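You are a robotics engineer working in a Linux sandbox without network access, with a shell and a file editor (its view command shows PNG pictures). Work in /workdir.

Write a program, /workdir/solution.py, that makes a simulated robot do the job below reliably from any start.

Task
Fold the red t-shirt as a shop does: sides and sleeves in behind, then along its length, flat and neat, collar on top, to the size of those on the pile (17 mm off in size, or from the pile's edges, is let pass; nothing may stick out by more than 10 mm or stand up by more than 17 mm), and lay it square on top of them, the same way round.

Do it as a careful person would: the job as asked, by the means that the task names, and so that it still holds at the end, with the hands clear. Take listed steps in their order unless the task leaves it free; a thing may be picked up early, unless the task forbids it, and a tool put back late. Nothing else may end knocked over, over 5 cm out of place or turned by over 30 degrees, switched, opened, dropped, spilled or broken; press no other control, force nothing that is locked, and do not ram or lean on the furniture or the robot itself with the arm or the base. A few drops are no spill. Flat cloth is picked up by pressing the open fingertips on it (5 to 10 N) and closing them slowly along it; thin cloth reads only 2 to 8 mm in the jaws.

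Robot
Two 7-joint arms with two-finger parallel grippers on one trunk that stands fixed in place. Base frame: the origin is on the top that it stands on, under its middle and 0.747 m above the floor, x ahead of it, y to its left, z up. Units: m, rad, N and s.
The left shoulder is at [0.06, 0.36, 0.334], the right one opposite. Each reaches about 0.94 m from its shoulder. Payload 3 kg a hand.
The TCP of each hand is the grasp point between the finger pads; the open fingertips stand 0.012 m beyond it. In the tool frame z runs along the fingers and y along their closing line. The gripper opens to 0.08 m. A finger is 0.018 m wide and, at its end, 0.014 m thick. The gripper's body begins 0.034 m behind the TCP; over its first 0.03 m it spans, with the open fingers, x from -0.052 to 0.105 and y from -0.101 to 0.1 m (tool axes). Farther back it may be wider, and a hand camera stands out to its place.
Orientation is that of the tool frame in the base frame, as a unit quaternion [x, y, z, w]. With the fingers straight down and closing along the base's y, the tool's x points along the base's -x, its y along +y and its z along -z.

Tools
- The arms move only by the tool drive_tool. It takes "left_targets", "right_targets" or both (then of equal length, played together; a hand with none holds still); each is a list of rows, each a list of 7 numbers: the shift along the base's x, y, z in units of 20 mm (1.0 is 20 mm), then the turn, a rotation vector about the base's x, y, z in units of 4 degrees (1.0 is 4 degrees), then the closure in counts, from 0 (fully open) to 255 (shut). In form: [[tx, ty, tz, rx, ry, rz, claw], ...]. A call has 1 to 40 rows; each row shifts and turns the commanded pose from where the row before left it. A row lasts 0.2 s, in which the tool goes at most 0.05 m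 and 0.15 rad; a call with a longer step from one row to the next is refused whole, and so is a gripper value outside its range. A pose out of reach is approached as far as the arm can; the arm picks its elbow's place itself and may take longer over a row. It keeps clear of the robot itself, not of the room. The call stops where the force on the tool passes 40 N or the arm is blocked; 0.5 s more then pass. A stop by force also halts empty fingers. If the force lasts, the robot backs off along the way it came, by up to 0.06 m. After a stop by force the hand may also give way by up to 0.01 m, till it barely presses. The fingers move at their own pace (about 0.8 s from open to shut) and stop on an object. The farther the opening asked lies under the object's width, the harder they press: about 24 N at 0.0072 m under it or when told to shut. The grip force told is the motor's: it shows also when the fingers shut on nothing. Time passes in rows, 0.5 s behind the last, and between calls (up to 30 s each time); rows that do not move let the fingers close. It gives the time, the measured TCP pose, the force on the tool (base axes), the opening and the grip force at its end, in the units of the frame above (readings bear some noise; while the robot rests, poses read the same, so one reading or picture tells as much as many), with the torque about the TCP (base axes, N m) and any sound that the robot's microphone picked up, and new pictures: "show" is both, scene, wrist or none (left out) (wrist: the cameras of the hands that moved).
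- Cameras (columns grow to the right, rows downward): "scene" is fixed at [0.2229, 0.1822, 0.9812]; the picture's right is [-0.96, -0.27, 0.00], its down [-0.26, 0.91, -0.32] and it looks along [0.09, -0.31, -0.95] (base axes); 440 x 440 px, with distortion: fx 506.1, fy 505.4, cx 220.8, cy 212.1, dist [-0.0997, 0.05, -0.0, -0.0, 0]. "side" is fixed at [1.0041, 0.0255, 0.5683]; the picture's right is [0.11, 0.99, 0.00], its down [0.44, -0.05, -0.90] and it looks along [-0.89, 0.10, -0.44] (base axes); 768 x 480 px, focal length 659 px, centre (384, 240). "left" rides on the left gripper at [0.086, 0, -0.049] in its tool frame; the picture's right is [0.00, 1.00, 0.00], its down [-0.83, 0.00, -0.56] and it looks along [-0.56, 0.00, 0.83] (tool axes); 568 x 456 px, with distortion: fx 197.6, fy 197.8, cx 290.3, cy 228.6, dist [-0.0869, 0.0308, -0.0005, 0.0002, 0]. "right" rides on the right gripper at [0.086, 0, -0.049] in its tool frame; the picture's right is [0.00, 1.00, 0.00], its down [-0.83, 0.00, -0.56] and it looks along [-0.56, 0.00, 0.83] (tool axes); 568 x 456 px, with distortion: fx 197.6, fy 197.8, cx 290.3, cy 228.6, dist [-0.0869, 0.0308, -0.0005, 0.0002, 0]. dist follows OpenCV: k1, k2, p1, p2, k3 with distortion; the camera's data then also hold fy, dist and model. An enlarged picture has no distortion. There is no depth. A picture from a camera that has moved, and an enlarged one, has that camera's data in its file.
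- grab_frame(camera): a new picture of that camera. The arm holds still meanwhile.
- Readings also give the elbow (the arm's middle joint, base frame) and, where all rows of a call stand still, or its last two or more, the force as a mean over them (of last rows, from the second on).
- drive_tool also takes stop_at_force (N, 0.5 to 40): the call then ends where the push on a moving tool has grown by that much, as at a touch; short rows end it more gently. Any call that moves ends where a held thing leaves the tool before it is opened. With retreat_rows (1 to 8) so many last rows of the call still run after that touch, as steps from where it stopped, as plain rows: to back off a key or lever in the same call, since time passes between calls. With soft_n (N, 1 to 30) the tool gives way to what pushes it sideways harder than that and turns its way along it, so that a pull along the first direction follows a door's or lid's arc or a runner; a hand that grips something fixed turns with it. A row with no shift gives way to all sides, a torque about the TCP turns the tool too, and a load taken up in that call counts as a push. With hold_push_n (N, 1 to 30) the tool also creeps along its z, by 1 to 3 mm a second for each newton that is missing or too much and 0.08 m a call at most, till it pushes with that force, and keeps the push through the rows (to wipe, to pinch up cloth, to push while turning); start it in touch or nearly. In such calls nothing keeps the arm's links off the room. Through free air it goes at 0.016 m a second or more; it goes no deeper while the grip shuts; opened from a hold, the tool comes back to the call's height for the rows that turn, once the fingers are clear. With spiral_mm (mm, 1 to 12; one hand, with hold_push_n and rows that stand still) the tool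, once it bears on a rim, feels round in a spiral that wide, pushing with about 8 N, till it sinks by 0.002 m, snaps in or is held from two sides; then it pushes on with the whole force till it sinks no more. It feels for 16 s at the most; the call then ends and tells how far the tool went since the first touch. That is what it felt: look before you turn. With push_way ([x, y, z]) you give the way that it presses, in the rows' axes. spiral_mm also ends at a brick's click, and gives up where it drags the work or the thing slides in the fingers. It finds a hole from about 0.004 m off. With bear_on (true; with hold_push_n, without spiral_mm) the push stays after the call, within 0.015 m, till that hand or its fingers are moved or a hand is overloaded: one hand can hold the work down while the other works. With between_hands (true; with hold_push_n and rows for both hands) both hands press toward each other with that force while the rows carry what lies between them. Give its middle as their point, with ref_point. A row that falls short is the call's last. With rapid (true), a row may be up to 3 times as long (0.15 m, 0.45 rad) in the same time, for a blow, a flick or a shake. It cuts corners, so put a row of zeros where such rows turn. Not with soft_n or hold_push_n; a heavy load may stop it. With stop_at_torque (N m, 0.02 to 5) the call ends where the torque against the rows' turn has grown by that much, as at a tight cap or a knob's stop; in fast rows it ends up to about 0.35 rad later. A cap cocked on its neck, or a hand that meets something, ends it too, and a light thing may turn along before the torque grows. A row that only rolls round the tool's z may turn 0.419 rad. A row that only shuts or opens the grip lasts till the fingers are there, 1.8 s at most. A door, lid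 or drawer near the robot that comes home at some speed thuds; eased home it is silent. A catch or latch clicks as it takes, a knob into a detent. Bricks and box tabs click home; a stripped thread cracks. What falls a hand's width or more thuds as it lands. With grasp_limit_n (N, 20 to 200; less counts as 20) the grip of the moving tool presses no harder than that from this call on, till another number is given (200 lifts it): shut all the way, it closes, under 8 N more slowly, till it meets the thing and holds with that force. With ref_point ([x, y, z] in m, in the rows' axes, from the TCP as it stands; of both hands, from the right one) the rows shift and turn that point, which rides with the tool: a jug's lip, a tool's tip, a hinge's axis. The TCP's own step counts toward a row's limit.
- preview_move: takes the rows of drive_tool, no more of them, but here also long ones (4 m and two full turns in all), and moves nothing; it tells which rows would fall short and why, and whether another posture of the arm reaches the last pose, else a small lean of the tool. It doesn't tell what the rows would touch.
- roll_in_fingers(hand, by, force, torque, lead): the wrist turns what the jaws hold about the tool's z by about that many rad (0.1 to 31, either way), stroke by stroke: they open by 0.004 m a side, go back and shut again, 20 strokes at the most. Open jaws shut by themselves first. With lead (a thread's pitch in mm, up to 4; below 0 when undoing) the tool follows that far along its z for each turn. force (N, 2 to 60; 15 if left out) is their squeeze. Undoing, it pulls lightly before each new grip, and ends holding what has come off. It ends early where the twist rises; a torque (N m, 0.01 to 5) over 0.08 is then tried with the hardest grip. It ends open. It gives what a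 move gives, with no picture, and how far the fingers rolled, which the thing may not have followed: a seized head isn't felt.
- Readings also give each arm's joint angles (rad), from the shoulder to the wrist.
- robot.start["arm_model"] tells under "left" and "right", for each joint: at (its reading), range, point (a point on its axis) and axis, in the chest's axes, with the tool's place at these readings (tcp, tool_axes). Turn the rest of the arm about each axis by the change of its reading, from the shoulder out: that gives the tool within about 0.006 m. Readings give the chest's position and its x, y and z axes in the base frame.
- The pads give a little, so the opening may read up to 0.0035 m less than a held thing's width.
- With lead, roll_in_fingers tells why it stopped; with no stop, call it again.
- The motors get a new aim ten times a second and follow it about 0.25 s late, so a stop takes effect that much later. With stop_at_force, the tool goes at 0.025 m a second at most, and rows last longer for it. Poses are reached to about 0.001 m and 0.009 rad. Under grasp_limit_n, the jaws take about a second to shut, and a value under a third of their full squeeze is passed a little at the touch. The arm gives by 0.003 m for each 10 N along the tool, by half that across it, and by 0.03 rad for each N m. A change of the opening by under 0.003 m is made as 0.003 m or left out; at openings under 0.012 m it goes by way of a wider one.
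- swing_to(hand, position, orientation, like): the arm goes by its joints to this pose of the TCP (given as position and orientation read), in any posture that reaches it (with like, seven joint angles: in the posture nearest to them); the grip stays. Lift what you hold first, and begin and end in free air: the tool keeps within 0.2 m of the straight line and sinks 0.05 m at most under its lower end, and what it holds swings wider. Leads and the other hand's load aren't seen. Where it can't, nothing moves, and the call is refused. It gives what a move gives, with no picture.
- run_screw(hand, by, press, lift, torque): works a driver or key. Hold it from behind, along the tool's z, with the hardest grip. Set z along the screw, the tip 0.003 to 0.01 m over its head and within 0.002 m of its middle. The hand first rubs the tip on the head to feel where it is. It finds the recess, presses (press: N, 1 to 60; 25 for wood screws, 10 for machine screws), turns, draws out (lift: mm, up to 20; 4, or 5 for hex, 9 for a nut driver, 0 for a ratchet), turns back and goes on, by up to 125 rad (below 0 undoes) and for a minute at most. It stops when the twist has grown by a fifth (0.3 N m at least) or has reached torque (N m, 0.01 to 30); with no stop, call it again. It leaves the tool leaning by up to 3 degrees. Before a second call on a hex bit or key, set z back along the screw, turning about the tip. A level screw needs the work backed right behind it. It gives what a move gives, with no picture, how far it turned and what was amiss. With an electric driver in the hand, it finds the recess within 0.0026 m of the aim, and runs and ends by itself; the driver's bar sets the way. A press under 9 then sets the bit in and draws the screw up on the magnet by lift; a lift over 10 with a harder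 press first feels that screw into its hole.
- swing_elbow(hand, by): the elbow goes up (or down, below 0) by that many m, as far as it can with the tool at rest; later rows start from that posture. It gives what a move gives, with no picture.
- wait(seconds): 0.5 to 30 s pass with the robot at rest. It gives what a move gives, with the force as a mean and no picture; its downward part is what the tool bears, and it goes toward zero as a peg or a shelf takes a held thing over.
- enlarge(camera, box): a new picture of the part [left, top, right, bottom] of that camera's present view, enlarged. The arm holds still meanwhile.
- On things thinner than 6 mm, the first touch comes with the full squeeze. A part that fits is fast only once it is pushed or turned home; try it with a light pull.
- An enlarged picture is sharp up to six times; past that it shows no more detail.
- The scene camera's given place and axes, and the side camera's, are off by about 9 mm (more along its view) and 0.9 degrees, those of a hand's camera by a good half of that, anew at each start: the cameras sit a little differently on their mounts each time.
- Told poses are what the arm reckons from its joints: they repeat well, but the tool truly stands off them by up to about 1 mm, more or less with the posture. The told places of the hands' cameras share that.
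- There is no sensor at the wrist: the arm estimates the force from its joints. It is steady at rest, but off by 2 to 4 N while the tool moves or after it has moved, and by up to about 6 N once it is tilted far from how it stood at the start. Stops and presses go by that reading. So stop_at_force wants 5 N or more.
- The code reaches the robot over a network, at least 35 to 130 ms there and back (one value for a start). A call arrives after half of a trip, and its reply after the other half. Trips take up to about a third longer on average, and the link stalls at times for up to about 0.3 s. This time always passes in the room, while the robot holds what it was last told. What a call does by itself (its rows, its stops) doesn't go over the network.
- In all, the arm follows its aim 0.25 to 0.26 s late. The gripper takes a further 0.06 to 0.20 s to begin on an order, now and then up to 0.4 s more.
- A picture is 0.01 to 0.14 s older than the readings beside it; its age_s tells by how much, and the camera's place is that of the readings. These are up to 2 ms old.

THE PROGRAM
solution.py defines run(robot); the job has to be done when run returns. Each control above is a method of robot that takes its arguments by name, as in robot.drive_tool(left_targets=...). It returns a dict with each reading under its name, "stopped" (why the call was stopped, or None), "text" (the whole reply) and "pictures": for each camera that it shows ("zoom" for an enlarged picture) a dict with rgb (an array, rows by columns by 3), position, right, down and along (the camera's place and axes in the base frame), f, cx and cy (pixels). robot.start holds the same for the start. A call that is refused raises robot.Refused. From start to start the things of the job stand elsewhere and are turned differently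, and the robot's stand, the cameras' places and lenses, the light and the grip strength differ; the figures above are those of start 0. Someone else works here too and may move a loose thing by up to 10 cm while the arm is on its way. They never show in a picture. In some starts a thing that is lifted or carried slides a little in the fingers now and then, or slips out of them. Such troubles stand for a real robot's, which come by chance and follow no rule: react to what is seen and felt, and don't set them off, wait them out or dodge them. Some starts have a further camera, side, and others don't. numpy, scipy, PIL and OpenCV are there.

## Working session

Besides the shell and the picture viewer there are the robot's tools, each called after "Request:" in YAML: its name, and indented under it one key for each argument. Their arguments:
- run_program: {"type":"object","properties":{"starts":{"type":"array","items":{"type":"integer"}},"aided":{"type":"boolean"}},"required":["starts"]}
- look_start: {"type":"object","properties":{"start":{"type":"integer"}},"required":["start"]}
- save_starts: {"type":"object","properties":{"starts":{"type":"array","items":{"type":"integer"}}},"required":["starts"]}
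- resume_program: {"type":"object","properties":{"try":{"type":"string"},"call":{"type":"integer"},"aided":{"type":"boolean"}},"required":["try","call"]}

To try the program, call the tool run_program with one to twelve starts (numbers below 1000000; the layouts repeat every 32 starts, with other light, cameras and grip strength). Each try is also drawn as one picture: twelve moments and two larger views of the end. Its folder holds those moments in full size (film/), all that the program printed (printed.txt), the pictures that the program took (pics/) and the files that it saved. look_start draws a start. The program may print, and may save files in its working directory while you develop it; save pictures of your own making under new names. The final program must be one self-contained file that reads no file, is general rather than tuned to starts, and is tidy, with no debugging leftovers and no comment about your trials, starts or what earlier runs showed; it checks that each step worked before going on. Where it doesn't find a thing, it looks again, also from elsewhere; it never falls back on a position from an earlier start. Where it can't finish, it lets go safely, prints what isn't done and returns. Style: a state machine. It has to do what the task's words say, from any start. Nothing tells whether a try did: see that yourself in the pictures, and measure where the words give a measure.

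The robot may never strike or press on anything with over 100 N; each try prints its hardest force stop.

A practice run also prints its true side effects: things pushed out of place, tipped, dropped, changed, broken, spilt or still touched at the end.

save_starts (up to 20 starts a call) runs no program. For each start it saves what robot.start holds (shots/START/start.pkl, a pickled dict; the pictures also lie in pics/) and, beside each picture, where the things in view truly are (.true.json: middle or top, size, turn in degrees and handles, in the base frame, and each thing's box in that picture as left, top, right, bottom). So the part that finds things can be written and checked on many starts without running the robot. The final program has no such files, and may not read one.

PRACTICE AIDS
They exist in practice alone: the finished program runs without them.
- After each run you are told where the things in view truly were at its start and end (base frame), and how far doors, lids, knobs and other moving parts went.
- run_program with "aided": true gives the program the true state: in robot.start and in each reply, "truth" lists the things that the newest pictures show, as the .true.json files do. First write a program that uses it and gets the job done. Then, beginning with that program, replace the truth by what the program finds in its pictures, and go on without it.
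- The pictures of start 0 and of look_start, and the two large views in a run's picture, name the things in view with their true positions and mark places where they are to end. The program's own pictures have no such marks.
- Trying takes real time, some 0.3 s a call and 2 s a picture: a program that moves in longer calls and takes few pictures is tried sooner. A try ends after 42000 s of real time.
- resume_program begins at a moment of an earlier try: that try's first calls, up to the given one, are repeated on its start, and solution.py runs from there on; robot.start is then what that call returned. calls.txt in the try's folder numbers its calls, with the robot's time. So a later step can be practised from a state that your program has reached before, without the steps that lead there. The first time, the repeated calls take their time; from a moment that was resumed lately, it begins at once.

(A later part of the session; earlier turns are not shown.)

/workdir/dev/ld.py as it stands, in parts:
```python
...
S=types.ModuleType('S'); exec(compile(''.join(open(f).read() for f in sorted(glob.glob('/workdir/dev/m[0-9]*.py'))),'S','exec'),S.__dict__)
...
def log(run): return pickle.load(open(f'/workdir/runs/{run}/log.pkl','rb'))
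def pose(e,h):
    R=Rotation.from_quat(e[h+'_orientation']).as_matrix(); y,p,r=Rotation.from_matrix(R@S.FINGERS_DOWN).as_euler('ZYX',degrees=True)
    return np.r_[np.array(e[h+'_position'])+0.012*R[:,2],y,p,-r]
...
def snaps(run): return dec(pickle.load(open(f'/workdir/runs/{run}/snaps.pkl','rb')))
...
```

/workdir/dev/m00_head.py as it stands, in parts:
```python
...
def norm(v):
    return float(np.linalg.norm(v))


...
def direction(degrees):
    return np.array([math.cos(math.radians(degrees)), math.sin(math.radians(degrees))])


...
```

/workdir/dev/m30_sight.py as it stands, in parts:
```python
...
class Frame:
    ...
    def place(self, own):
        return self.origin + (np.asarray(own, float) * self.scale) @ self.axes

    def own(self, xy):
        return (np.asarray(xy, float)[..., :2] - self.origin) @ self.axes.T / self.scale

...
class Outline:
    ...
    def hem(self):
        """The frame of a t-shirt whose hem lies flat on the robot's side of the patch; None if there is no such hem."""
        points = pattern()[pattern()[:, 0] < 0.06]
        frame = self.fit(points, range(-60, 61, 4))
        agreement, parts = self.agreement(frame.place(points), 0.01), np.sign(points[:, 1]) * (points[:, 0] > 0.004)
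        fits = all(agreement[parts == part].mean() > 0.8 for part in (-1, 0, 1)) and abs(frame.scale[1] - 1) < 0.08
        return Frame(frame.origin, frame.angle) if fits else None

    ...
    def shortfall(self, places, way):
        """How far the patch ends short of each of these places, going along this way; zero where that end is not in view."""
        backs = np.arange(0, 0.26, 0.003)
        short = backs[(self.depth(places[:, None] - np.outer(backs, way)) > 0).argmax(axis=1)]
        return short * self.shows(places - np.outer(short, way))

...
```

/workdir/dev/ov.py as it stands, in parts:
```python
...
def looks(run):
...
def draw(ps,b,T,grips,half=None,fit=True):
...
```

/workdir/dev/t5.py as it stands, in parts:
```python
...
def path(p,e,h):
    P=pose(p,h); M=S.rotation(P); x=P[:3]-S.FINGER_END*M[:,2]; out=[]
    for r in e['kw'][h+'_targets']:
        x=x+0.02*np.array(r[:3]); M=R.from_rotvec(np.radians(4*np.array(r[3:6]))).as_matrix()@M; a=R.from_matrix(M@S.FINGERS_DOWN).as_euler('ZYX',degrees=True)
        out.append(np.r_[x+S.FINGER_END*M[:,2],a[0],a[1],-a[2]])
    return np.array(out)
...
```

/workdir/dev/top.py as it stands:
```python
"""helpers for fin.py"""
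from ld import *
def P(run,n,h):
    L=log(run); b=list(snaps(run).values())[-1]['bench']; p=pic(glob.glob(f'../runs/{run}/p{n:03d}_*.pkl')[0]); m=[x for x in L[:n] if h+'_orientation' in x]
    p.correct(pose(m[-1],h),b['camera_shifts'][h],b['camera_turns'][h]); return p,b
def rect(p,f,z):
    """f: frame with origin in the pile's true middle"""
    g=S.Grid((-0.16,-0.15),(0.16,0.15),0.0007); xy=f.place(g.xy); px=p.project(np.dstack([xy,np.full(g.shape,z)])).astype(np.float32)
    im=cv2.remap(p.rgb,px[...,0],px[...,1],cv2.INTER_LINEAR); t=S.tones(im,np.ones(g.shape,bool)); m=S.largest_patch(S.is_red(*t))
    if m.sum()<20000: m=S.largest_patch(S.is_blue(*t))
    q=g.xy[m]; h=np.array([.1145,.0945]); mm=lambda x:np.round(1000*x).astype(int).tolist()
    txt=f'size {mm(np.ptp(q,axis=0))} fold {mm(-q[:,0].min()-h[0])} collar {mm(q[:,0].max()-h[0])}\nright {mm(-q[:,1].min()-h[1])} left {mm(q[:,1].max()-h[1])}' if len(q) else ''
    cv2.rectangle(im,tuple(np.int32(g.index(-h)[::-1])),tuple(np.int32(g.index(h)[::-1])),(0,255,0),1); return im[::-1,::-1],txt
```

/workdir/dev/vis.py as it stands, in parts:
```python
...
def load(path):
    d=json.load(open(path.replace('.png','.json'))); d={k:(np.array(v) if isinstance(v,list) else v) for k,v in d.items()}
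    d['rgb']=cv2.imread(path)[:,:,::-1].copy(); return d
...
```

View /workdir/v/a.png

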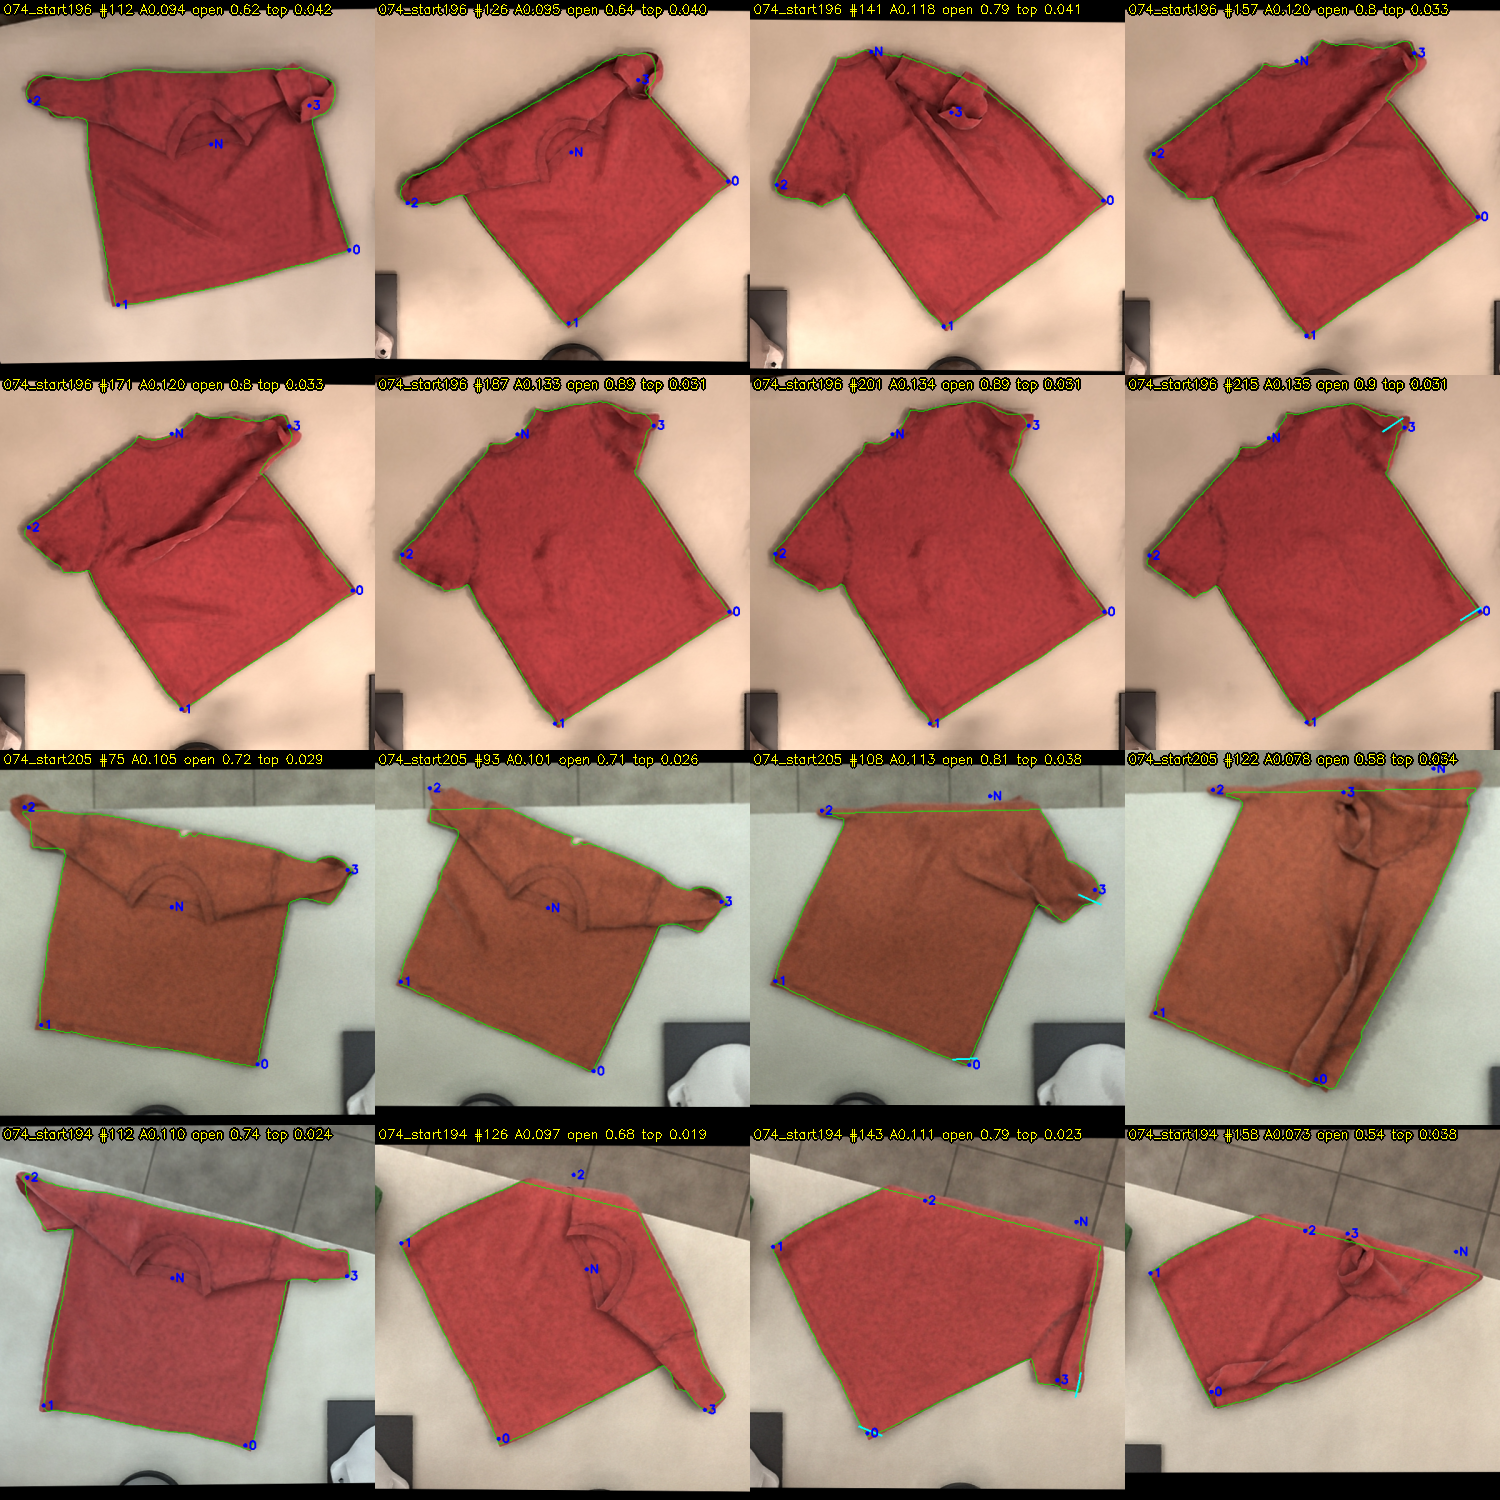

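```bash
cd /workdir/dev; cat > t15.py <<'E'
"""t15.py RUN...: side folds: pinch, landing and resulting crease, in the frame before the fold (shift by the neck)"""
from ov import *
for run in sorted(os.path.basename(d) for a in sys.argv[1:] for d in glob.glob(f'/workdir/runs/{a}*')):
    try: sn=snaps(run); L=log(run); lk=looks(run)
    except Exception as e: continue
    for (n,ps,b,T,grips),nx in zip(lk,lk[1:]):
        k=min([k for k in sn if k>n],default=None); k0=max(k for k in sn if k<=n)
        if k is None or not grips or not T: continue
        e0,e1=sn[k0]['job']['edges'],sn[k]['job']['edges']
        if sn[k0]['state']=='inspect': e0={}
        if len(e1)!=len(e0)+1: continue
        side=[s for s in e1 if s not in e0][0]; f=sn[k]['job']['frame']
        seg=[x for x in L if n<x['n']<nx[0] and x['call']=='drive_tool' and all(x['kw'].get(h+'_targets') and x['kw'][h+'_targets'][-1][6]==255 for h in S.HANDS)]
        P=sorted([(f.own(pose(seg[0],h)[:2])*[1,side],f.own(pose(seg[-1],h)[:2])*[1,side]) for h in S.HANDS],key=lambda p:p[0][0])
        im,o=draw(*nx[1:]); own=f.own(o.points)*[1,side]
        N0,N1=[f.own(t['neck'])*[1,side] for t in (T,nx[3])]; C=f.own(T['own_corners'])*[1,side]; tip=C[2:][C[2:,1].argmax()]
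        r=lambda x:np.round(1000*np.array(x)).astype(int).tolist()
        print(run[:3],run[9:],len(e1),'hem',r(P[0][0]),'>',r(P[0][1][1]),'slv',r(P[1][0]),'>',r(P[1][1]),'tip',r(tip),'mid',r([(p[0][1]+p[1][1])/2 for p in P]),'crease',[r(q.max()) for x in (.02,.1,.2,.28,.33,.39) for q in [own[np.abs(own[:,0]-x)<.006,1]] if len(q)],'N',r(N0[1]),r(N1[1]))
E
timeout 570 python3 t15.py 074 073 064 061 06[5-9] 07[0-2]
```

```text
061 103 1 hem [8, 146] > 44 slv [312, 224] > [312, -32] tip [326, 232] mid [95, 96] crease [96, 97, 96, 93, 89, 86] N -7 -2
061 103 2 hem [17, 145] > 44 slv [316, 235] > [318, -42] tip [331, 249] mid [94, 96] crease [100, 100, 97, 94, 95, 91] N 5 10
061 112 1 hem [3, 142] > 46 slv [320, 230] > [320, -40] tip [333, 234] mid [94, 95] crease [91, 96, 93, 91, 91, -87] N 1 2
061 112 2 hem [11, 146] > 38 slv [324, 235] > [325, -47] tip [336, 244] mid [92, 94] crease [92, 93, 88, 84, 82, 75] N 1 4
061 98 1 hem [9, 144] > 45 slv [327, 216] > [327, -26] tip [315, 224] mid [95, 95] crease [94, 93, 90, 87, 84] N 17 19
061 98 2 hem [15, 149] > 33 slv [313, 235] > [313, -46] tip [321, 242] mid [91, 94] crease [80, 80, 88, 84, 86, 85] N 0 7
073 160 1 hem [19, 130] > 58 slv [310, 201] > [311, -10] tip [301, 180] mid [94, 95] crease [100, 99, 94, 96, 97] N 11 16
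073 160 2 hem [17, 145] > 37 slv [325, 226] > [326, -36] tip [336, 237] mid [91, 95] crease [83, 82, 84, 83, 85] N -5 -2
073 164 1 hem [15, 153] > 37 slv [325, 188] > [326, 0] tip [299, 188] mid [95, 94] crease [94, 99, 98, 95, 95, 88] N -17 -16
073 164 2 hem [114, 147] > 41 slv [316, 241] > [324, -47] tip [331, 240] mid [94, 97] crease [103, 87, 84, 86, 86, 85] N 23 22
073 169 1 hem [61, 146] > 44 slv [320, 214] > [324, -23] tip [324, 222] mid [95, 96] crease [88, 92, 94, 90, 89] N 2 8
073 169 2 hem [17, 149] > 32 slv [307, 241] > [306, -54] tip [316, 250] mid [91, 93] crease [99, 98, 96, 91, 91, 86] N 12 16
074 192 1 hem [12, 140] > 46 slv [318, 231] > [320, -46] tip [323, 236] mid [93, 93] crease [84, 88, 89, 87, 86, 84] N 3 13
074 192 2 hem [17, 140] > 47 slv [328, 233] > [329, -44] tip [341, 243] mid [93, 95] crease [89, 92, 88, 86, 87, -50] N -9 -1
074 194 1 hem [8, 150] > 41 slv [307, 229] > [302, -39] tip [283, 209] mid [95, 95] crease [62, 71, 78, 76, 74, 69] N 17 15
074 194 2 hem [12, 138] > 48 slv [323, 235] > [321, -48] tip [329, 244] mid [93, 93] crease [90, 89, 86, 84, 84, 84] N -2 1
074 196 1 hem [9, 149] > 38 slv [317, 204] > [320, -18] tip [305, 217] mid [93, 93] crease [92, 95, 92, 86, 83, 89] N 33 32
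074 196 2 hem [39, 146] > 33 slv [324, 213] > [330, -18] tip [354, 217] mid [89, 97] crease [88, 91, 94, 94, 95, 98] N -28 -29
074 200 1 hem [13, 151] > 35 slv [326, 237] > [327, -51] tip [334, 249] mid [93, 93] crease [88, 90, 88, 83, 82, 78] N 7 13
074 200 2 hem [17, 135] > 47 slv [321, 231] > [321, -42] tip [343, 235] mid [91, 94] crease [89, 86, 79, 75, 73, -31] N -13 -14
074 205 1 hem [9, 149] > 40 slv [298, 228] > [306, -42] tip [314, 229] mid [95, 93] crease [71, 74, 85, 89, 88] N 32 31
074 205 2 hem [18, 141] > 46 slv [322, 229] > [322, -48] tip [317, 238] mid [94, 91] crease [87, 82, 64, 53, 48, 42] N 6 -7
074 211 1 hem [16, 147] > 40 slv [321, 234] > [326, -43] tip [332, 240] mid [93, 96] crease [84, 85, 81, 79, 80, 78] N 2 2
074 211 2 hem [9, 146] > 42 slv [307, 230] > [310, -41] tip [321, 232] mid [94, 94] crease [91, 90, 88, 86, 83, 81] N -3 2
```

```bash
cd /workdir/dev; timeout 550 python3 ov.py 4 074_start205:7,8,9,10 074_start194:9,10 074_start200:7,8 074_start211:7,8,9,10; grep -A2 "fold_side\|slide" ../runs/074_start205/notes.txt | grep plan
```

```text
   plan 0 cost 0.4 l [0.281, 0.112][-42, 13]->[0.315, 0.044, -0.009][-57, 13, 0] r [0.305, -0.128][50, 18]->[0.276, -0.194, -0.009][35, 18, 0]
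   plan 0 cost 10.4 l [0.111, -0.158][3, 21]->[0.153, -0.06, 0.005][22, 19, 10] r [0.347, -0.346][-24, 24]->[0.452, -0.098, 0.005][-24, 3, 17]
   plan 0 cost 1.0 l [0.234, 0.075][-24, 9]->[0.384, 0.13, -0.009][-102, 9, 0] r [0.378, -0.117][89, 8]->[0.227, -0.051, -0.009][11, 8, 0]
   plan 0 cost 5.3 l [0.409, 0.144][-95, 0]->[0.317, 0.157, 0.005][-89, 12, -8] r [0.456, -0.176][81, 13]->[0.168, -0.136, 0.005][80, 29, 10]
   plan 0 cost 0.3 l [0.268, 0.075][-50, 10]->[0.271, 0.092, -0.009][-56, 10, 0] r [0.436, -0.141][34, 2]->[0.416, -0.141, -0.009][28, 2, 0]
   plan 1 cost 8.7 l [0.418, 0.151][-100, 13]->[0.325, 0.166, 0.005][-99, 20, -15] r [0.457, -0.159][170, -4]->[0.182, -0.113, 0.005][169, -16, -9]
```

View /workdir/v/a.png

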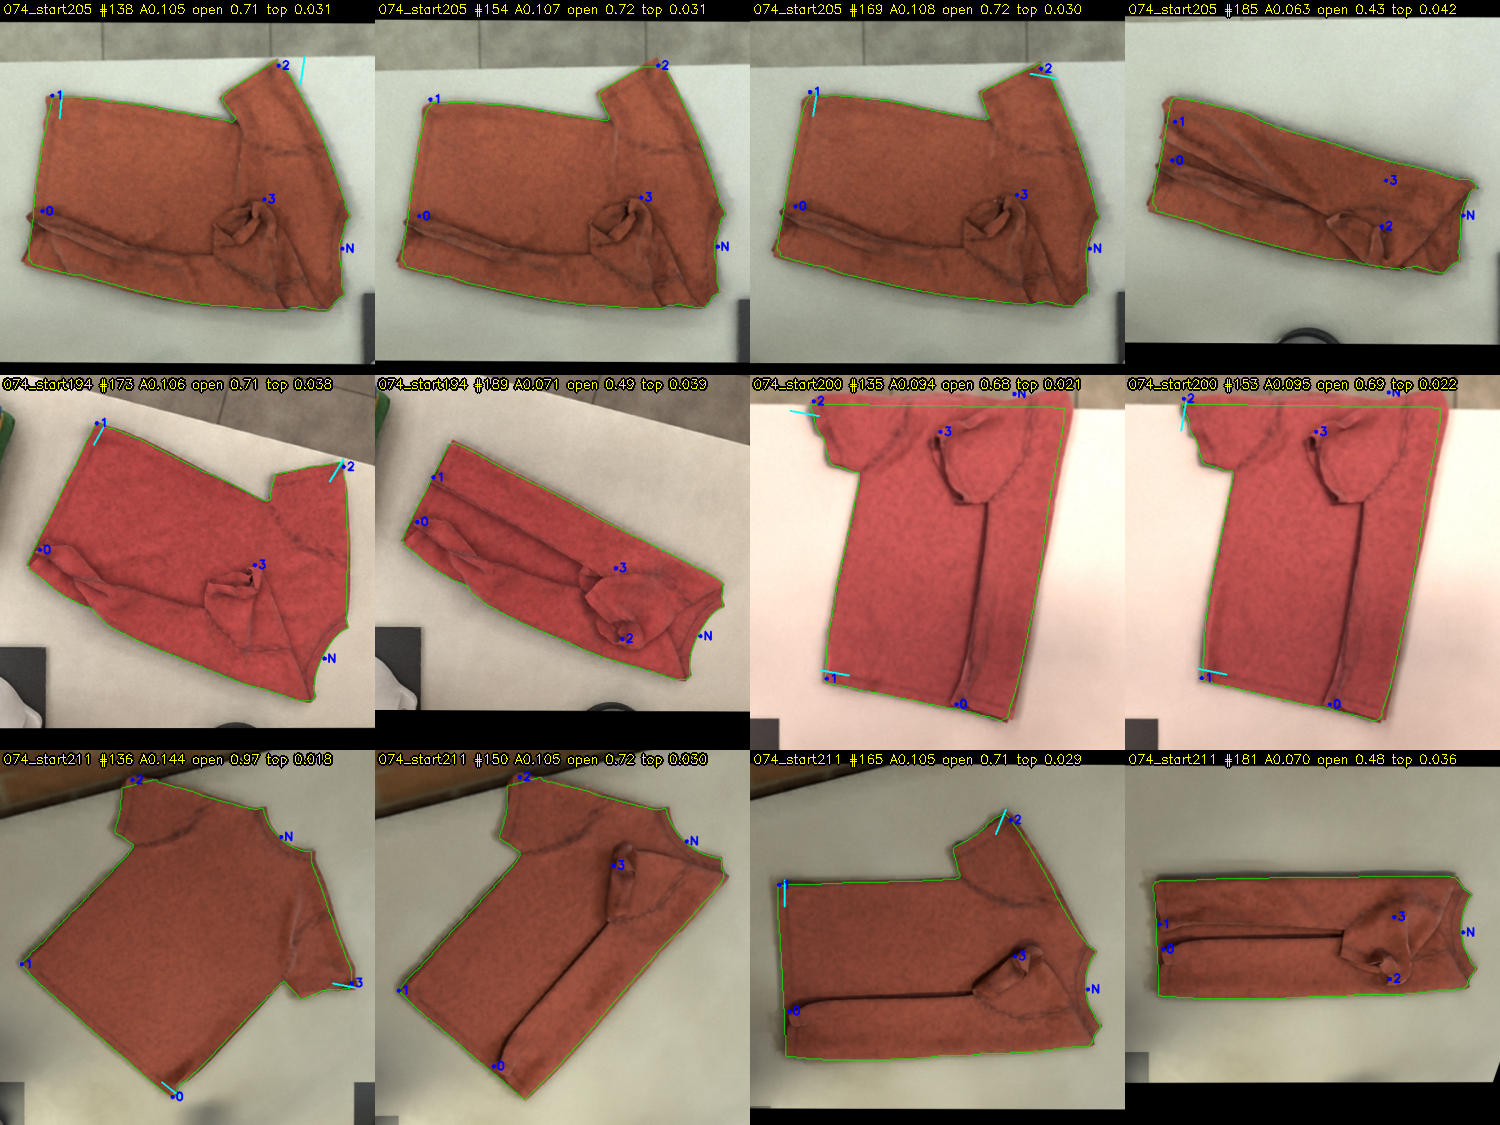

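```bash
cd /workdir/dev; cat t1.py; python3 t1.py 074_start194 127 139; sed -n '/^class Body/,$p' m10_motion.py | sed -n '/def move/,$p'
```

```text
from ld import *
run=sys.argv[1]; L=log(run); a,b=map(int,sys.argv[2:4]); sn=snaps(run); tb=sn[max(sn)]['bench']['table']; print('table',tb.height)
for e in L[a-1:b]:
    if e['call']!='drive_tool': continue
    s=f"{e['n']} t{e['t']:.1f}"
    for h in S.HANDS:
        if e['kw'].get(h+'_targets'):
            P=pose(e,h); s+=f" | {h[0]} n{len(e['kw'][h+'_targets'])} {np.round(P[:2],3)} z{P[2]-tb.height:.4f} {np.round(P[3:]).astype(int)} F{e[h+'_ft_force']} o{e[h+'_opening']}"
    print(s)
table -0.004837428819294857
127 t194.8 | l n16 [0.344 0.226] z0.0906 [-59  12   0] F[0.9, 0.0, 0.4] o0.0198 | r n16 [0.335 0.062] z0.0898 [118 -17   0] F[0.7, -0.7, 0.6] o0.0205
130 t197.0 | l n7 [0.343 0.229] z0.0107 [-59  12   0] F[0.9, -0.1, 0.8] o0.0499 | r n7 [0.333 0.065] z0.0104 [118 -17   0] F[1.3, -0.8, 1.2] o0.0697
131 t197.8 | l n1 [0.343 0.229] z0.0080 [-59  12   0] F[0.3, 0.3, 1.0] o0.0499 | r n1 [0.333 0.065] z0.0072 [118 -17   0] F[1.1, -1.6, 0.8] o0.0697
132 t198.5 | l n1 [0.343 0.229] z0.0061 [-59  12   0] F[-0.6, -0.3, 1.4] o0.0499 | r n1 [0.333 0.066] z0.0058 [118 -17   0] F[1.9, -1.6, 1.0] o0.07
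133 t199.3 | l n1 [0.343 0.229] z0.0042 [-59  12   0] F[0.2, 0.6, 3.1] o0.0499 | r n1 [0.333 0.066] z0.0047 [118 -17   0] F[1.9, -2.1, 4.6] o0.07
134 t203.3 | l n17 [0.343 0.229] z0.0041 [-59  12   0] F[2.2, -1.4, 4.0] o0.0499 | r n17 [ 0.46  -0.186] z0.0075 [118 -17   0] F[0.3, -1.4, 0.6] o0.0697
135 t204.2 | l n4 [0.343 0.229] z0.0041 [-59  12   0] F[0.0, -0.8, 3.7] o0.0499 | r n4 [ 0.46  -0.186] z0.0083 [118 -17   0] F[1.0, -1.0, 0.4] o0.0697
136 t205.6 | l n1 [0.344 0.229] z0.0039 [-59  11   0] F[-0.9, -0.7, 4.3] o0.04 | r n1 [ 0.46  -0.186] z0.0079 [118 -17   0] F[0.8, -1.0, 0.7] o0.0398
137 t207.3 | r n5 [ 0.469 -0.225] z0.1997 [118   0  -2] F[0.4, -0.4, 0.1] o0.0398
138 t208.9 | l n5 [0.333 0.268] z0.1989 [-74  25   2] F[0.1, -1.5, -1.1] o0.0398
139 t212.6 | l n15 [0.42  0.201] z0.3640 [ 0 18  0] F[-0.4, 1.5, -3.2] o0.0398 | r n15 [ 0.42 -0.2 ] z0.3644 [ 0 18  0] F[1.6, -0.3, 0.9] o0.0398
    def move(self, ways, jolts=0, **options):
        """Drives the hands along the waypoints. Gives the reason where the move was stopped, else None.

        The move goes on after a row that fell a little short, and after so many stops by force.
        """
        if any(w.give and any(w.give) for hand in ways for w in ways[hand]):
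            ways = self.arrange(ways)[1]
        stances = self.rows(ways)
        while any(stances.values()):
            reply = self.drive({hand: rows[:40] for hand, rows in stances.items()}, options)
            jolt = re.search(r"row (\d+).*passed its limit", reply["stopped"] or "")
            short = re.search(r"out of reach.*row (\d+)", reply["text"])
            self.take_reading(reply, ways if reply["stopped"] or short else ())
            done, jolts = int(jolt[1]) - 1 if jolt else int(short[1]) if short else 40, jolts - bool(jolt)
            offs = np.abs([self.tip(hand) - rows[:max(done, 1)][-1].pose[:3] for hand, rows in stances.items()])
            if reply["stopped"] and not (jolt and jolts >= 0 and (offs < [0.035, 0.035, 0.006]).all()):
                return reply["stopped"]
            if short and offs.max() > 0.035:
                return "a hand fell short"
            stances = {hand: rows[done:] for hand, rows in stances.items()}
        return None

    def drive(self, stances, options):
        call = dict(options)
        for hand, rows in stances.items():
            poses = np.array([s.pose for s in [self.now[hand]] + rows])
            rots = rotation(poses)
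            shifts = np.diff(poses[:, :3] - FINGER_END * rots[..., 2], axis=0)
            spins = Rotation.from_matrix(rots[1:] @ np.swapaxes(rots[:-1], 1, 2)).as_rotvec()
            if np.linalg.norm(shifts, axis=1).max() > 0.0499 or np.linalg.norm(spins, axis=1).max() > 0.149:
                call["rapid"] = True
            call[hand + "_targets"] = [[*map(float, shift / 0.02), *map(float, np.degrees(spin) / 4), int(s.claw)]
                                       for shift, spin, s in zip(shifts, spins, rows)]
            self.now[hand] = rows[-1]
        return self.robot.drive_tool(**call)
```

```bash
cd /workdir/dev; cat > t16.py <<'E'
"""t16.py RUN...: shortfall along the upper edge before each first side fold"""
from ov import *
top=np.array([[0.425,0],[0.425,0.03],[0.421,0.07],[0.403,0.115],[0.384,0.16],[0.362,0.196],[0.341,0.23]])
for run in sorted(os.path.basename(d) for a in sys.argv[1:] for d in glob.glob(f'/workdir/runs/{a}*')):
    try: sn=snaps(run); lk=looks(run)
    except Exception as e: continue
    for (n,ps,b,T,grips),nx in zip(lk,lk[1:]):
        k=min([k for k in sn if k>n],default=None); k0=max(k for k in sn if k<=n)
        if k is None or not grips or not T: continue
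        e0,e1=sn[k0]['job']['edges'],sn[k]['job']['edges']
        if sn[k0]['state']=='inspect': e0={}
        if len(e1)!=len(e0)+1: continue
        side=[s for s in e1 if s not in e0][0]; f=sn[k]['job']['frame']; im,o=draw(ps,b,T,grips)
        if not e0: f=o.hem() or f
        r=lambda x:np.round(1000*np.array(x)).astype(int).tolist()
        print(run[:3],run[9:],len(e1),'top',r(o.shortfall(f.place(top*[1,side]),S.direction(25*side)@f.axes)),'flaps',r([np.percentile(o.shortfall(f.place(rim),way@f.axes),70) for rim,way in S.FLAPS if way[1]*side>=0]),'open',T['lies_open'],'N',r(f.own(T['neck'])*[1,side]))
E
timeout 570 python3 t16.py 074 073 061
```

```text
061 103 1 top [21, 9, 21, 18, 15, 9, 18] flaps [18, 17, 21] open 0.96 N [415, -21]
061 103 2 top [18, 15, 3, 6, 9, 6, 3] flaps [15, 6, 0] open 0.74 N [419, 5]
061 112 1 top [60, 0, 0, 0, 15, 9, 6] flaps [0, 5, 12] open 0.92 N [370, -8]
061 112 2 top [0, 0, 0, 0, 9, 0, 0] flaps [0, 5, 0] open 0.71 N [385, 1]
061 98 1 top [0, 0, 0, 0, 0, 9, 21] flaps [0, 0, 14] open 0.8 N [349, 8]
061 98 2 top [9, 9, 3, 6, 6, 3, 9] flaps [9, 3, 0] open 0.74 N [417, 0]
073 160 1 top [0, 0, 0, 0, 0, 21, 27] flaps [0, 0, 11] open 0.88 N [388, 30]
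073 160 2 top [0, 0, 0, 0, 0, 0, 0] flaps [0, 0, 9] open 0.73 N [412, -5]
073 164 1 top [3, 0, 6, 12, 24, 30, 198] flaps [3, 14, 56] open 0.9 N [422, -23]
073 164 2 top [3, 9, 0, 3, 12, 12, 9] flaps [5, 8, 0] open 0.73 N [419, 23]
073 169 1 top [0, 0, 0, 0, 15, 9, 15] flaps [0, 9, 22] open 0.84 N [376, 0]
073 169 2 top [18, 21, 9, 9, 6, 6, 6] flaps [17, 6, 0] open 0.71 N [408, 12]
074 192 1 top [0, 0, 0, 0, 12, 9, 6] flaps [0, 9, 2] open 0.94 N [399, -2]
074 192 2 top [0, 0, 0, 0, 0, 0, 0] flaps [0, 0, 17] open 0.69 N [399, -9]
074 194 1 top [0, 0, 0, 12, 24, 27, 27] flaps [0, 17, 8] open 0.79 N [414, 15]
074 194 2 top [9, 6, 3, 6, 9, 6, 3] flaps [8, 3, 0] open 0.71 N [421, -2]
074 196 1 top [18, 27, 9, 3, 3, 15, 36] flaps [24, 2, 32] open 0.9 N [403, 32]
074 196 2 top [15, 12, 21, 15, 12, 3, 51] flaps [15, 15, 21] open 0.7 N [414, -28]
074 200 1 top [0, 0, 0, 0, 0, 0, 0] flaps [0, 0, 14] open 0.94 N [404, 6]
074 200 2 top [0, 0, 0, 0, 0, 0, 0] flaps [0, 0, 15] open 0.69 N [399, -13]
074 205 1 top [0, 0, 0, 0, 24, 27, 15] flaps [0, 17, 0] open 0.81 N [382, 33]
074 205 2 top [6, 3, 3, 3, 9, 9, 9] flaps [5, 3, 0] open 0.72 N [423, 6]
074 211 1 top [3, 3, 0, 0, 3, 0, 0] flaps [3, 0, 0] open 0.97 N [425, 17]
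074 211 2 top [15, 9, 12, 18, 21, 18, 18] flaps [11, 15, 0] open 0.71 N [416, -3]
```

```bash
cd /workdir/dev; grep -v "^   [lr] " /tmp/w/b.txt | cut -c1-600; cat ed.py; cat some.sh all.sh; cat world.py
```

```text
15 draw_out 2 spread 19 fold_side x 13 slide (35) 1 1 smooth 28 fold_side 12 12 fold_side x 20 slide (72) 2 2 fold_side 17 17 fold_length x 32 slide (-18) 2 2 fold_length 39 39 x x x 68/4s slide (-70) 74/4s 35 35 x x x x slide (-60) 19 19 x x x x slide (0) 9 9 x carry x 29 pat x
17 draw_out 4 spread 61/4s smooth 17 20 slide (55) 4 4 smooth 19 fold_side 18 18 fold_side x 13 slide (42) 1 1 fold_side 11 11 fold_length x 53 37 32 slide (-6) 0 0 fold_length 32 32 x 292/5s x x slide (-70) 2 2 198/5s x x 65 slide (-50) 31 31 65/2s x x 66/2s fetch_pile [-0.02, -0.2] 0 63/2s 34/5s slide (-5) 21 21 36/5s carry 36/5s pat return_pile 0
def sub(f,a,b,new):
    s=open(f).read(); i=s.index(a); j=s.index(b,i) if b else len(s); open(f,'w').write(s[:i]+new+s[j:])
def rep(f,a,b):
    s=open(f).read(); assert s.count(a)==1,(a,s.count(a)); open(f,'w').write(s.replace(a,b))
M0,M1,M2,M3,M4,M5='m00_head.py m10_motion.py m20_camera.py m30_sight.py m40_hands.py m50_job.py'.split()
cd /workdir/dev; export OMP_NUM_THREADS=1 OPENBLAS_NUM_THREADS=1
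echo "$@" | tr ' ' '\n' | xargs -P2 -n1 python3 world.py | sort -n | sed 's/draw_out/draw/g;s/fold_//g' | cut -c1-260; python3 lays.py "$@"
cd /workdir/dev; export OMP_NUM_THREADS=1 OPENBLAS_NUM_THREADS=1
timeout 1500 python3 world.py $(seq 0 2 31) > /tmp/w/a0.txt 2>&1 & timeout 1500 python3 world.py $(seq 1 2 31) > /tmp/w/a1.txt 2>&1; wait; sort -n /tmp/w/a0.txt /tmp/w/a1.txt
python3 -c "
from ld import *
sheet([(cv2.imread(f'/tmp/w/lay{s}.png')[:,:,::-1],str(s)) for s in range(32)],5,320,192)"
"""offline stand-in with scripted cloth: python3 world.py layouts..."""
from ld import *
import fake,time,traceback,math
S.print=lambda *a:None
T0=pickle.load(open('/workdir/dev/truth0.pkl','rb'))
HEAP=np.array([[0.088,-0.086],[0.1,-0.09],[0.105,0.01],[0.085,0.07],[0.005,0.112],[-0.07,0.08],[-0.11,0.02],[-0.1,-0.07],[0.02,-0.09]])
class Ortho:
    def __init__(s,polys):
        s.rgb=np.full((900,1000,3),190,np.uint8); s.size=np.array([1000,900]); s.position=np.array([.3,0,5.])
        for p,c in polys: cv2.fillPoly(s.rgb,[np.int32(s.project(p)*8)],c,cv2.LINE_AA,3)
    def project(s,p): return (np.asarray(p)[...,1::-1]+[1.0,0.5])/0.002
    def unhidden(s,p): return np.ones(p.shape[:-1],bool)
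def job(s):
    r=fake.Fake(S,s); j=S.Job(r)
    P=pickle.load(open(glob.glob(f'/workdir/runs/0*_start{s}/survey.pkl')[0],'rb'))['pictures']
    j.bench.picture=lambda h,data=None:S.Picture(P[h]); j.survey(); j.body.table=j.bench.table.height; j.bench.rest(); return j
def rigid(a,b,p):
    t=S.heading(b[1]-b[0])-S.heading(a[1]-a[0]); return S.Frame(b.mean(0),t).place(p-a.mean(0))
def explain(body,P):
    st={**body.now,**P.first}; paths={h:np.array([[*w.tip,w.yaw,w.pitch,w.roll] for w in v])[None] for h,v in P.ways.items()}; J,left=body.margins(paths,st,8)
    for i in range(len(next(iter(P.ways.values())))):
        print('  ',*[f"{h[0]} {np.round(p[0,i,:3],2).tolist()}{np.round(p[0,i,3:]).astype(int).tolist()}" for h,p in paths.items()],*[f"{h[0]}.{k}{v[0,i].argmin()}={v[0,i].min():.3f}" for (h,k),v in left.items() if v[0,i].min()<dict(reach=.18,aim=-.02,room=.035,gap=.035,floor=.014)[k]])
def play(s,verbose=False):
    j=job(s); b=j.bench; t=T0[s]['red t-shirt']; c=np.array(t['centre'][:2]); out=[]; shots=[]
    W=dict(poly=S.Frame(c,S.heading(np.array(t['own_corners'][3][:2])-c)+44).place(HEAP),state=None)
    if s==4: b.pile.frame=S.Frame(b.pile.frame.place([.22,0]),b.pile.frame.angle-180)
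    pl=lambda:b.pile.frame.place(S.packet_pattern()-[(.22-b.pile.size[0])/2,0]); pile=pl()
    b.picture=lambda h,data=None:Ortho([(pl(),(60,100,150)),(W['poly'],(150,60,50))]+[(W['poly'].mean(0)+0.025*np.array([[1,1],[1,-1],[-1,-1],[-1,1]]),(200,200,200))]*W.get('print',0)); b.enlarged=lambda h,p,_:p
    S.Pile.surface=lambda self,p,lo,hi:np.array([[*self.middle,-0.0045 if lo<0 or j.pats else 0.035]])
    def after(ways):
        st=W['state']; a=np.array([w[2].tip[:2] for w in W['plan'].ways.values()]); e=np.array([w[-3].tip[:2] for w in ways.values()]); w=next(iter(ways.values()))
        if st=='gather': W['poly']=W['poly']+e[0]-a[0]
        elif st in('draw_out','turn_round'): W['poly']=S.Frame(e[0],S.heading(e[0]-w[-6].tip[:2])).place([[0.012,0],[-0.2,0.08],[-0.42,0.11],[-0.43,0.02],[-0.45,0.02],[-0.475,-0.06],[-0.35,-0.1]])
        elif st=='spread':
            f=S.Frame(e.mean(0),S.heading(e[0]-e[1])-90); p=S.pattern(); o=np.mean([v[1].tip[:2] for v in ways.values()],0); p[:,0]=np.minimum(p[:,0],(0.34+S.norm(o-e.mean(0))-0.02)/2); W['poly']=S.Frame(o,f.angle).place(p+[0.02,0])
        elif st=='smooth': W['poly']=j.frame.place(S.pattern())
        elif st in('fold_side','fold_length'):
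            n=S.unit((a-e).sum(0)); p=W['poly']+0.011*n; cut=((a+e)/2@n).mean()+0.003; W['poly']=p-np.maximum(p@n-cut,0)[:,None]*n
            if st=='fold_length':
                W['print']=1
                f=S.Frame(W['poly'].mean(0),S.heading(-n)); o=f.own(W['poly']); W['poly']=f.place(S.pattern(-.0905,.0905,S.LENGTH-.235)-[S.LENGTH-.235-o[:,0].min(),-(o[:,1].min()+o[:,1].max())/2])
        elif st=='slide': W['poly']=rigid(a,e,W['poly']) if len(a)==2 else W['poly']+e[0]-a[0]
        elif st=='carry': W['poly']=pl()
        elif st=='return_pile': W['poly']=W['poly']+e[0]-a[0]
        shots.append((W['poly'].copy(),a,e,st))
    for name in('carry','push'):
        if hasattr(b,name): setattr(b,name,(lambda f:lambda ways,*k:(f(ways,*k),after(ways if isinstance(ways,dict) else ways.ways))[0])(getattr(b,name)))
    press0=b.press
    def press(ways,t): j.bench.robot.floor=next(iter(ways.values())).tip[2]; r=press0(ways,t); j.bench.robot.floor=-0.006; return r
    b.press=press
    plan0=j.body.plan
    def plan(o,*k):
        t=time.process_time()
        try: P=plan0(o,*k)
        except S.NoWay as e: W['state']!='measure_pile' and out.append(f'[{str(e)[11:]}]' if verbose else 'x'); raise
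        if len(next(iter(P.ways.values())))>3: W['plan']=P; W['state'] not in('measure_pile','pat') and out.append(f'{P.cost:.0f}'+(f'/{time.process_time()-t:.0f}s' if time.process_time()-t>2 else ''))
        if os.environ.get('D')==W['state'] and len(next(iter(P.ways.values())))>3: explain(j.body,P)
        return P
    j.body.plan=plan; state=j.make_room
    try:
        for _ in range(int(os.environ.get("N",44))):
            if not state: break
            W['state']=state.__name__
            if not state.__name__.startswith(('inspect','check','make_room','measure','finish')): out.append(state.__name__)
            if state.__name__=='slide': out.append(f'({S.wrap(j.goal.angle-j.frame.angle):.0f})')
            if state.__name__==os.environ.get('U'): break
            if state.__name__=='fetch_pile': out.append(str(j.shift.tolist()))
            m=b.pile.middle; state=state()
            if W['state']=='make_room' and j.home is not None: out.append(f'room{np.round(b.pile.middle,2).tolist()}')
    except S.Trouble as e: out.append(f'!!! {e} '+' '.join(f.name for f in traceback.extract_tb(e.__traceback__)[2:]))
    print(s,*out,flush=True)
    im=Ortho([(np.array([b.table.normal*(b.table.far+d)+S.perp(b.table.normal)*w for d,w in((0,1),(0,-1),(1,-1),(1,1))]),(90,90,90)),(pile,(60,100,150))]+[(np.array([[x,y*k] for x,y in((-.1,.26),(.16,.26),(.16,.46),(-.1,.46))]),(30,30,30)) for k in(1,-1)]+[(np.array([0.06*S.direction(a) for a in range(0,360,30)]),(30,30,30))])
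    for i,(p,a,e,st) in enumerate(shots): cv2.polylines(im.rgb,[np.int32(im.project(p))],1,{'g':(0,0,0),'d':(255,255,0),'s':(0,160,0),'l':(255,0,0),'f':(0,0,255)}.get(dict(slide='x',smooth='l').get(st,st[0]),(255,0,255)),2)
    cv2.imwrite(f'/tmp/w/lay{s}.png',im.rgb[200:620,150:850][::-1,::-1,::-1])
if __name__=='__main__':
    for s in map(int,sys.argv[1:]): play(s,os.environ.get('V'))
```

```bash
cd /workdir/dev; python3 - <<'E'
from ld import *
for run in ('074_start192','074_start196'):
    L=log(run)
    T=[x['truth'] for x in L if x.get('truth')]
    for t in T[-1]: print(t)
    sn=snaps(run); p=sn[max(sn)]['bench']['pile']; print(p.size,p.middle,p.top,p.frame.angle)
T0=pickle.load(open('truth0.pkl','rb'))
print([ (k,v.get('size')) for k,v in T0[0].items()])
print([[v['size'] for k,v in T0[s].items() if 'blue' in k or 'pile' in k][:1] for s in range(0,32,3)])
E
cat fin.py
```

```text
{'name': 'red t-shirt', 'centre': [0.284, 0.491, 0.066], 'corners': [[0.203, 0.616, 0.049], [0.148, 0.441, 0.06], [0.358, 0.386, 0.067], [0.41, 0.535, 0.06]], 'top_z': 0.085, 'own_corners': [[0.241, 0.488, 0.064], [0.228, 0.517, 0.067], [0.22, 0.452, 0.072], [0.211, 0.488, 0.06]], 'lies_open': 0.29, 'neck': [0.171, 0.547, 0.056]}
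{'name': 'folded blue t-shirt', 'centre': [0.279, 0.497, 0.045], 'size': [0.189, 0.229, 0.021], 'yaw': 71.0, 'tilt': 0, 'foot_top_z': [0.034, 0.055]}
{'name': 'folded yellow t-shirt', 'centre': [0.271, 0.503, 0.023], 'size': [0.189, 0.229, 0.021], 'yaw': 72.0, 'tilt': 0, 'foot_top_z': [0.011, 0.036]}
{'name': 'folded green t-shirt', 'centre': [0.275, 0.494, 0.003], 'size': [0.189, 0.229, 0.021], 'yaw': 70.0, 'tilt': 0, 'foot_top_z': [-0.01, 0.015]}
[0.22043709 0.18343033] [0.28033216 0.49595066] 0.05279380333391045 161.7314234885773
{'name': 'red t-shirt', 'centre': [0.345, -0.417, 0.071], 'corners': [[0.454, -0.504, 0.066], [0.422, -0.317, 0.069], [0.237, -0.338, 0.073], [0.265, -0.507, 0.069]], 'top_z': 0.094, 'own_corners': [[0.42, -0.393, 0.079], [0.418, -0.404, 0.068], [0.398, -0.413, 0.068], [0.348, -0.443, 0.074]], 'lies_open': 0.26, 'neck': [0.438, -0.383, 0.061]}
{'name': 'folded blue t-shirt', 'centre': [0.351, -0.408, 0.048], 'size': [0.189, 0.229, 0.021], 'yaw': -82.0, 'tilt': 0, 'foot_top_z': [0.038, 0.059]}
{'name': 'folded yellow t-shirt', 'centre': [0.361, -0.411, 0.027], 'size': [0.189, 0.229, 0.021], 'yaw': -81.0, 'tilt': 0, 'foot_top_z': [0.015, 0.04]}
{'name': 'folded green t-shirt', 'centre': [0.354, -0.409, 0.007], 'size': [0.189, 0.229, 0.021], 'yaw': -84.0, 'tilt': 0, 'foot_top_z': [-0.006, 0.019]}
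[0.2197094  0.18285073] [ 0.3490484  -0.41735404] 0.05883505796441545 8.694960138532636
[('red t-shirt', None), ('folded blue t-shirt', [0.189, 0.229, 0.021]), ('folded yellow t-shirt', [0.189, 0.229, 0.021]), ('folded green t-shirt', [0.189, 0.229, 0.021])]
[[[0.189, 0.229, 0.021]], [[0.189, 0.229, 0.021]], [[0.189, 0.229, 0.021]], [[0.189, 0.229, 0.021]], [[0.189, 0.229, 0.021]], [[0.189, 0.229, 0.021]], [], [[0.189, 0.229, 0.021]], [[0.189, 0.229, 0.021]], [[0.189, 0.229, 0.021]], [[0.189, 0.229, 0.021]]]
"""fin.py run...: last three zooms, first rectified in the true pile's frame"""
from top import *
ims=[]; runs=[os.path.basename(d) for a in sys.argv[1:] for d in sorted(glob.glob(f'../runs/{a}*'))]
for run in runs:
    L=log(run); tr=lambda n:[t for e in L for t in e.get('truth') or [] if n in t['name']]
    if 'check_pile' not in open(f'../runs/{run}/notes.txt').read(): continue
    T,B=tr('red')[-1],tr('blue')[-1]; z=[e for e in L if e['call']=='enlarge'][-3:]; p,b=P(run,z[0]['n'],z[0]['kw']['camera'])
    f=S.Frame(B['centre'][:2],B['yaw']+90); im,txt=rect(p,f,B['foot_top_z'][1]+0.012); txt=f"{run} top {T['top_z']-B['foot_top_z'][1]:.3f}\n"+txt
    print(txt.replace('\n',' '),'| corners',np.round(1000*f.own(np.array(T['corners']))).astype(int).tolist(),'centre',np.round(1000*f.own(np.array(T['centre']))))
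    ims+=[(im,txt)]+([] if os.environ.get('T') else [raw(f"../runs/{run}/p{e['n']:03d}_zoom.pkl")['rgb'][::-1,::-1] for e in z[1:]])
sheet(ims,4,375,400) if os.environ.get('T') else sheet(ims,3,450,360)
```

```bash
cd /workdir/dev; python3 - <<'E'
from ld import *
for d in sorted(glob.glob('../runs/07[34]_*')):
    sn=snaps(os.path.basename(d)); k=[k for k in sn if sn[k]['state'] in('inspect','draw_out')]
    print(d[8:],np.round(1000*sn[k[0]]['bench']['pile'].size),np.round(1000*sn[max(sn)]['bench']['pile'].size))
E
cat m00_head.py
```

```text
073_start160 [199. 173.] [219. 177.]
073_start162 [201. 164.] [201. 164.]
073_start164 [221. 172.] [221. 172.]
073_start169 [216. 171.] [202. 175.]
073_start171 [216. 173.] [216. 173.]
073_start175 [222. 177.] [222. 177.]
074_start192 [214. 180.] [220. 183.]
074_start194 [219. 178.] [221. 183.]
074_start196 [216. 179.] [220. 183.]
074_start200 [217. 175.] [219. 180.]
074_start205 [219. 184.] [219. 184.]
074_start211 [219. 185.] [220. 182.]
import contextlib
import copy
import itertools
import math
import re

import cv2
import numpy as np
from scipy import ndimage, optimize
from scipy.spatial.transform import Rotation

HANDS = ("left", "right")
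OTHER = {"left": "right", "right": "left"}
SIDE = {"left": 1.0, "right": -1.0}
UP = np.array([0.0, 0.0, 1.0])
SHUT = 255


class Trouble(Exception):
    """A step did not work out; the message says what is amiss."""


class NoWay(Trouble):
    """A planned move is out of reach or not clear."""


class Lost(Trouble):
    """The t-shirt is not where the hands look for it."""


class Untidy(Trouble):
    """The folds came out so badly that the t-shirt has to be spread out again."""


def unit(v):
    v = np.asarray(v, float)
    return v / max(np.linalg.norm(v), 1e-9)


def norm(v):
    return float(np.linalg.norm(v))


def perp(v):
    return np.array([-v[1], v[0]])


def heading(v):
    return math.degrees(math.atan2(v[1], v[0]))


def direction(degrees):
    return np.array([math.cos(math.radians(degrees)), math.sin(math.radians(degrees))])


def wrap(degrees):
    return (degrees + 180.0) % 360.0 - 180.0


def at(xy, z):
    return np.array([xy[0], xy[1], z], float)


def claw_for(opening):
    return max(0, round(SHUT * (1.0 - opening / 0.08)))
```

```bash
cd /workdir/dev; grep -l "no longer where" ../runs/*/notes.txt; grep -l "slipped" ../runs/*/notes.txt; python3 - <<'E'
from ld import *
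for d in sorted(glob.glob('../runs/0[5-7]*_*')):
    try: L=log(os.path.basename(d))
    except: continue
    for name in ('red t-shirt','folded blue t-shirt'):
        last=None; pinched=False
        for e in L:
            if any(e['kw'].get(h+'_targets') and e['kw'][h+'_targets'][-1][6]==255 for h in S.HANDS) and 'red' in name: break
            for t in e.get('truth') or []:
                if t['name']==name:
                    c=np.array(t['centre'][:2])
                    if last is not None and S.norm(c-last)>0.012: print(d[8:],name,e['n'],e.get('t'),(c-last).round(3))
                    last=c
E
```

```text
../runs/039_start54/notes.txt
050_start54 red t-shirt 9 330.7 [-0.008 -0.136]
050_start54 red t-shirt 18 341.7 [0.008 0.139]
050_start54 folded blue t-shirt 9 330.7 [-0.008 -0.131]
050_start54 folded blue t-shirt 18 341.7 [0.008 0.138]
051_start69 folded blue t-shirt 42 50.8 [ 0.179 -0.303]
060_start68 folded blue t-shirt 60 397.5 [0.056 0.093]
060_start68 folded blue t-shirt 135 499.8 [-0.05  -0.087]
061_start101 folded blue t-shirt 55 61.1 [ 0.181 -0.285]
061_start103 folded blue t-shirt 264 415.1 [0.079 0.318]
062_start101 folded blue t-shirt 54 58.9 [ 0.178 -0.285]
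063_start96 red t-shirt 14 151.2 [ 0.026 -0.004]
063_start96 red t-shirt 29 167.9 [0.017 0.003]
064_start133 folded blue t-shirt 54 56.0 [ 0.201 -0.283]
065_start133 red t-shirt 14 175.4 [0.005 0.011]
067_start133 red t-shirt 13 176.8 [0.018 0.022]
068_start133 red t-shirt 14 179.4 [0.045 0.035]
068_start133 red t-shirt 15 181.0 [0.008 0.018]
069_start133 red t-shirt 13 178.7 [0.028 0.029]
070_start133 red t-shirt 13 178.8 [0.022 0.025]
071_start133 red t-shirt 6 173.2 [0.152 0.202]
072_start133 red t-shirt 13 178.7 [0.022 0.023]
073_start169 folded blue t-shirt 335 517.3 [ 0.191 -0.247]
074_start196 folded blue t-shirt 311 448.9 [0.061 0.102]
074_start196 folded blue t-shirt 464 623.4 [-0.052 -0.088]
074_start200 folded blue t-shirt 245 371.4 [ 0.182 -0.201]
074_start211 folded blue t-shirt 266 401.4 [0.185 0.164]
```

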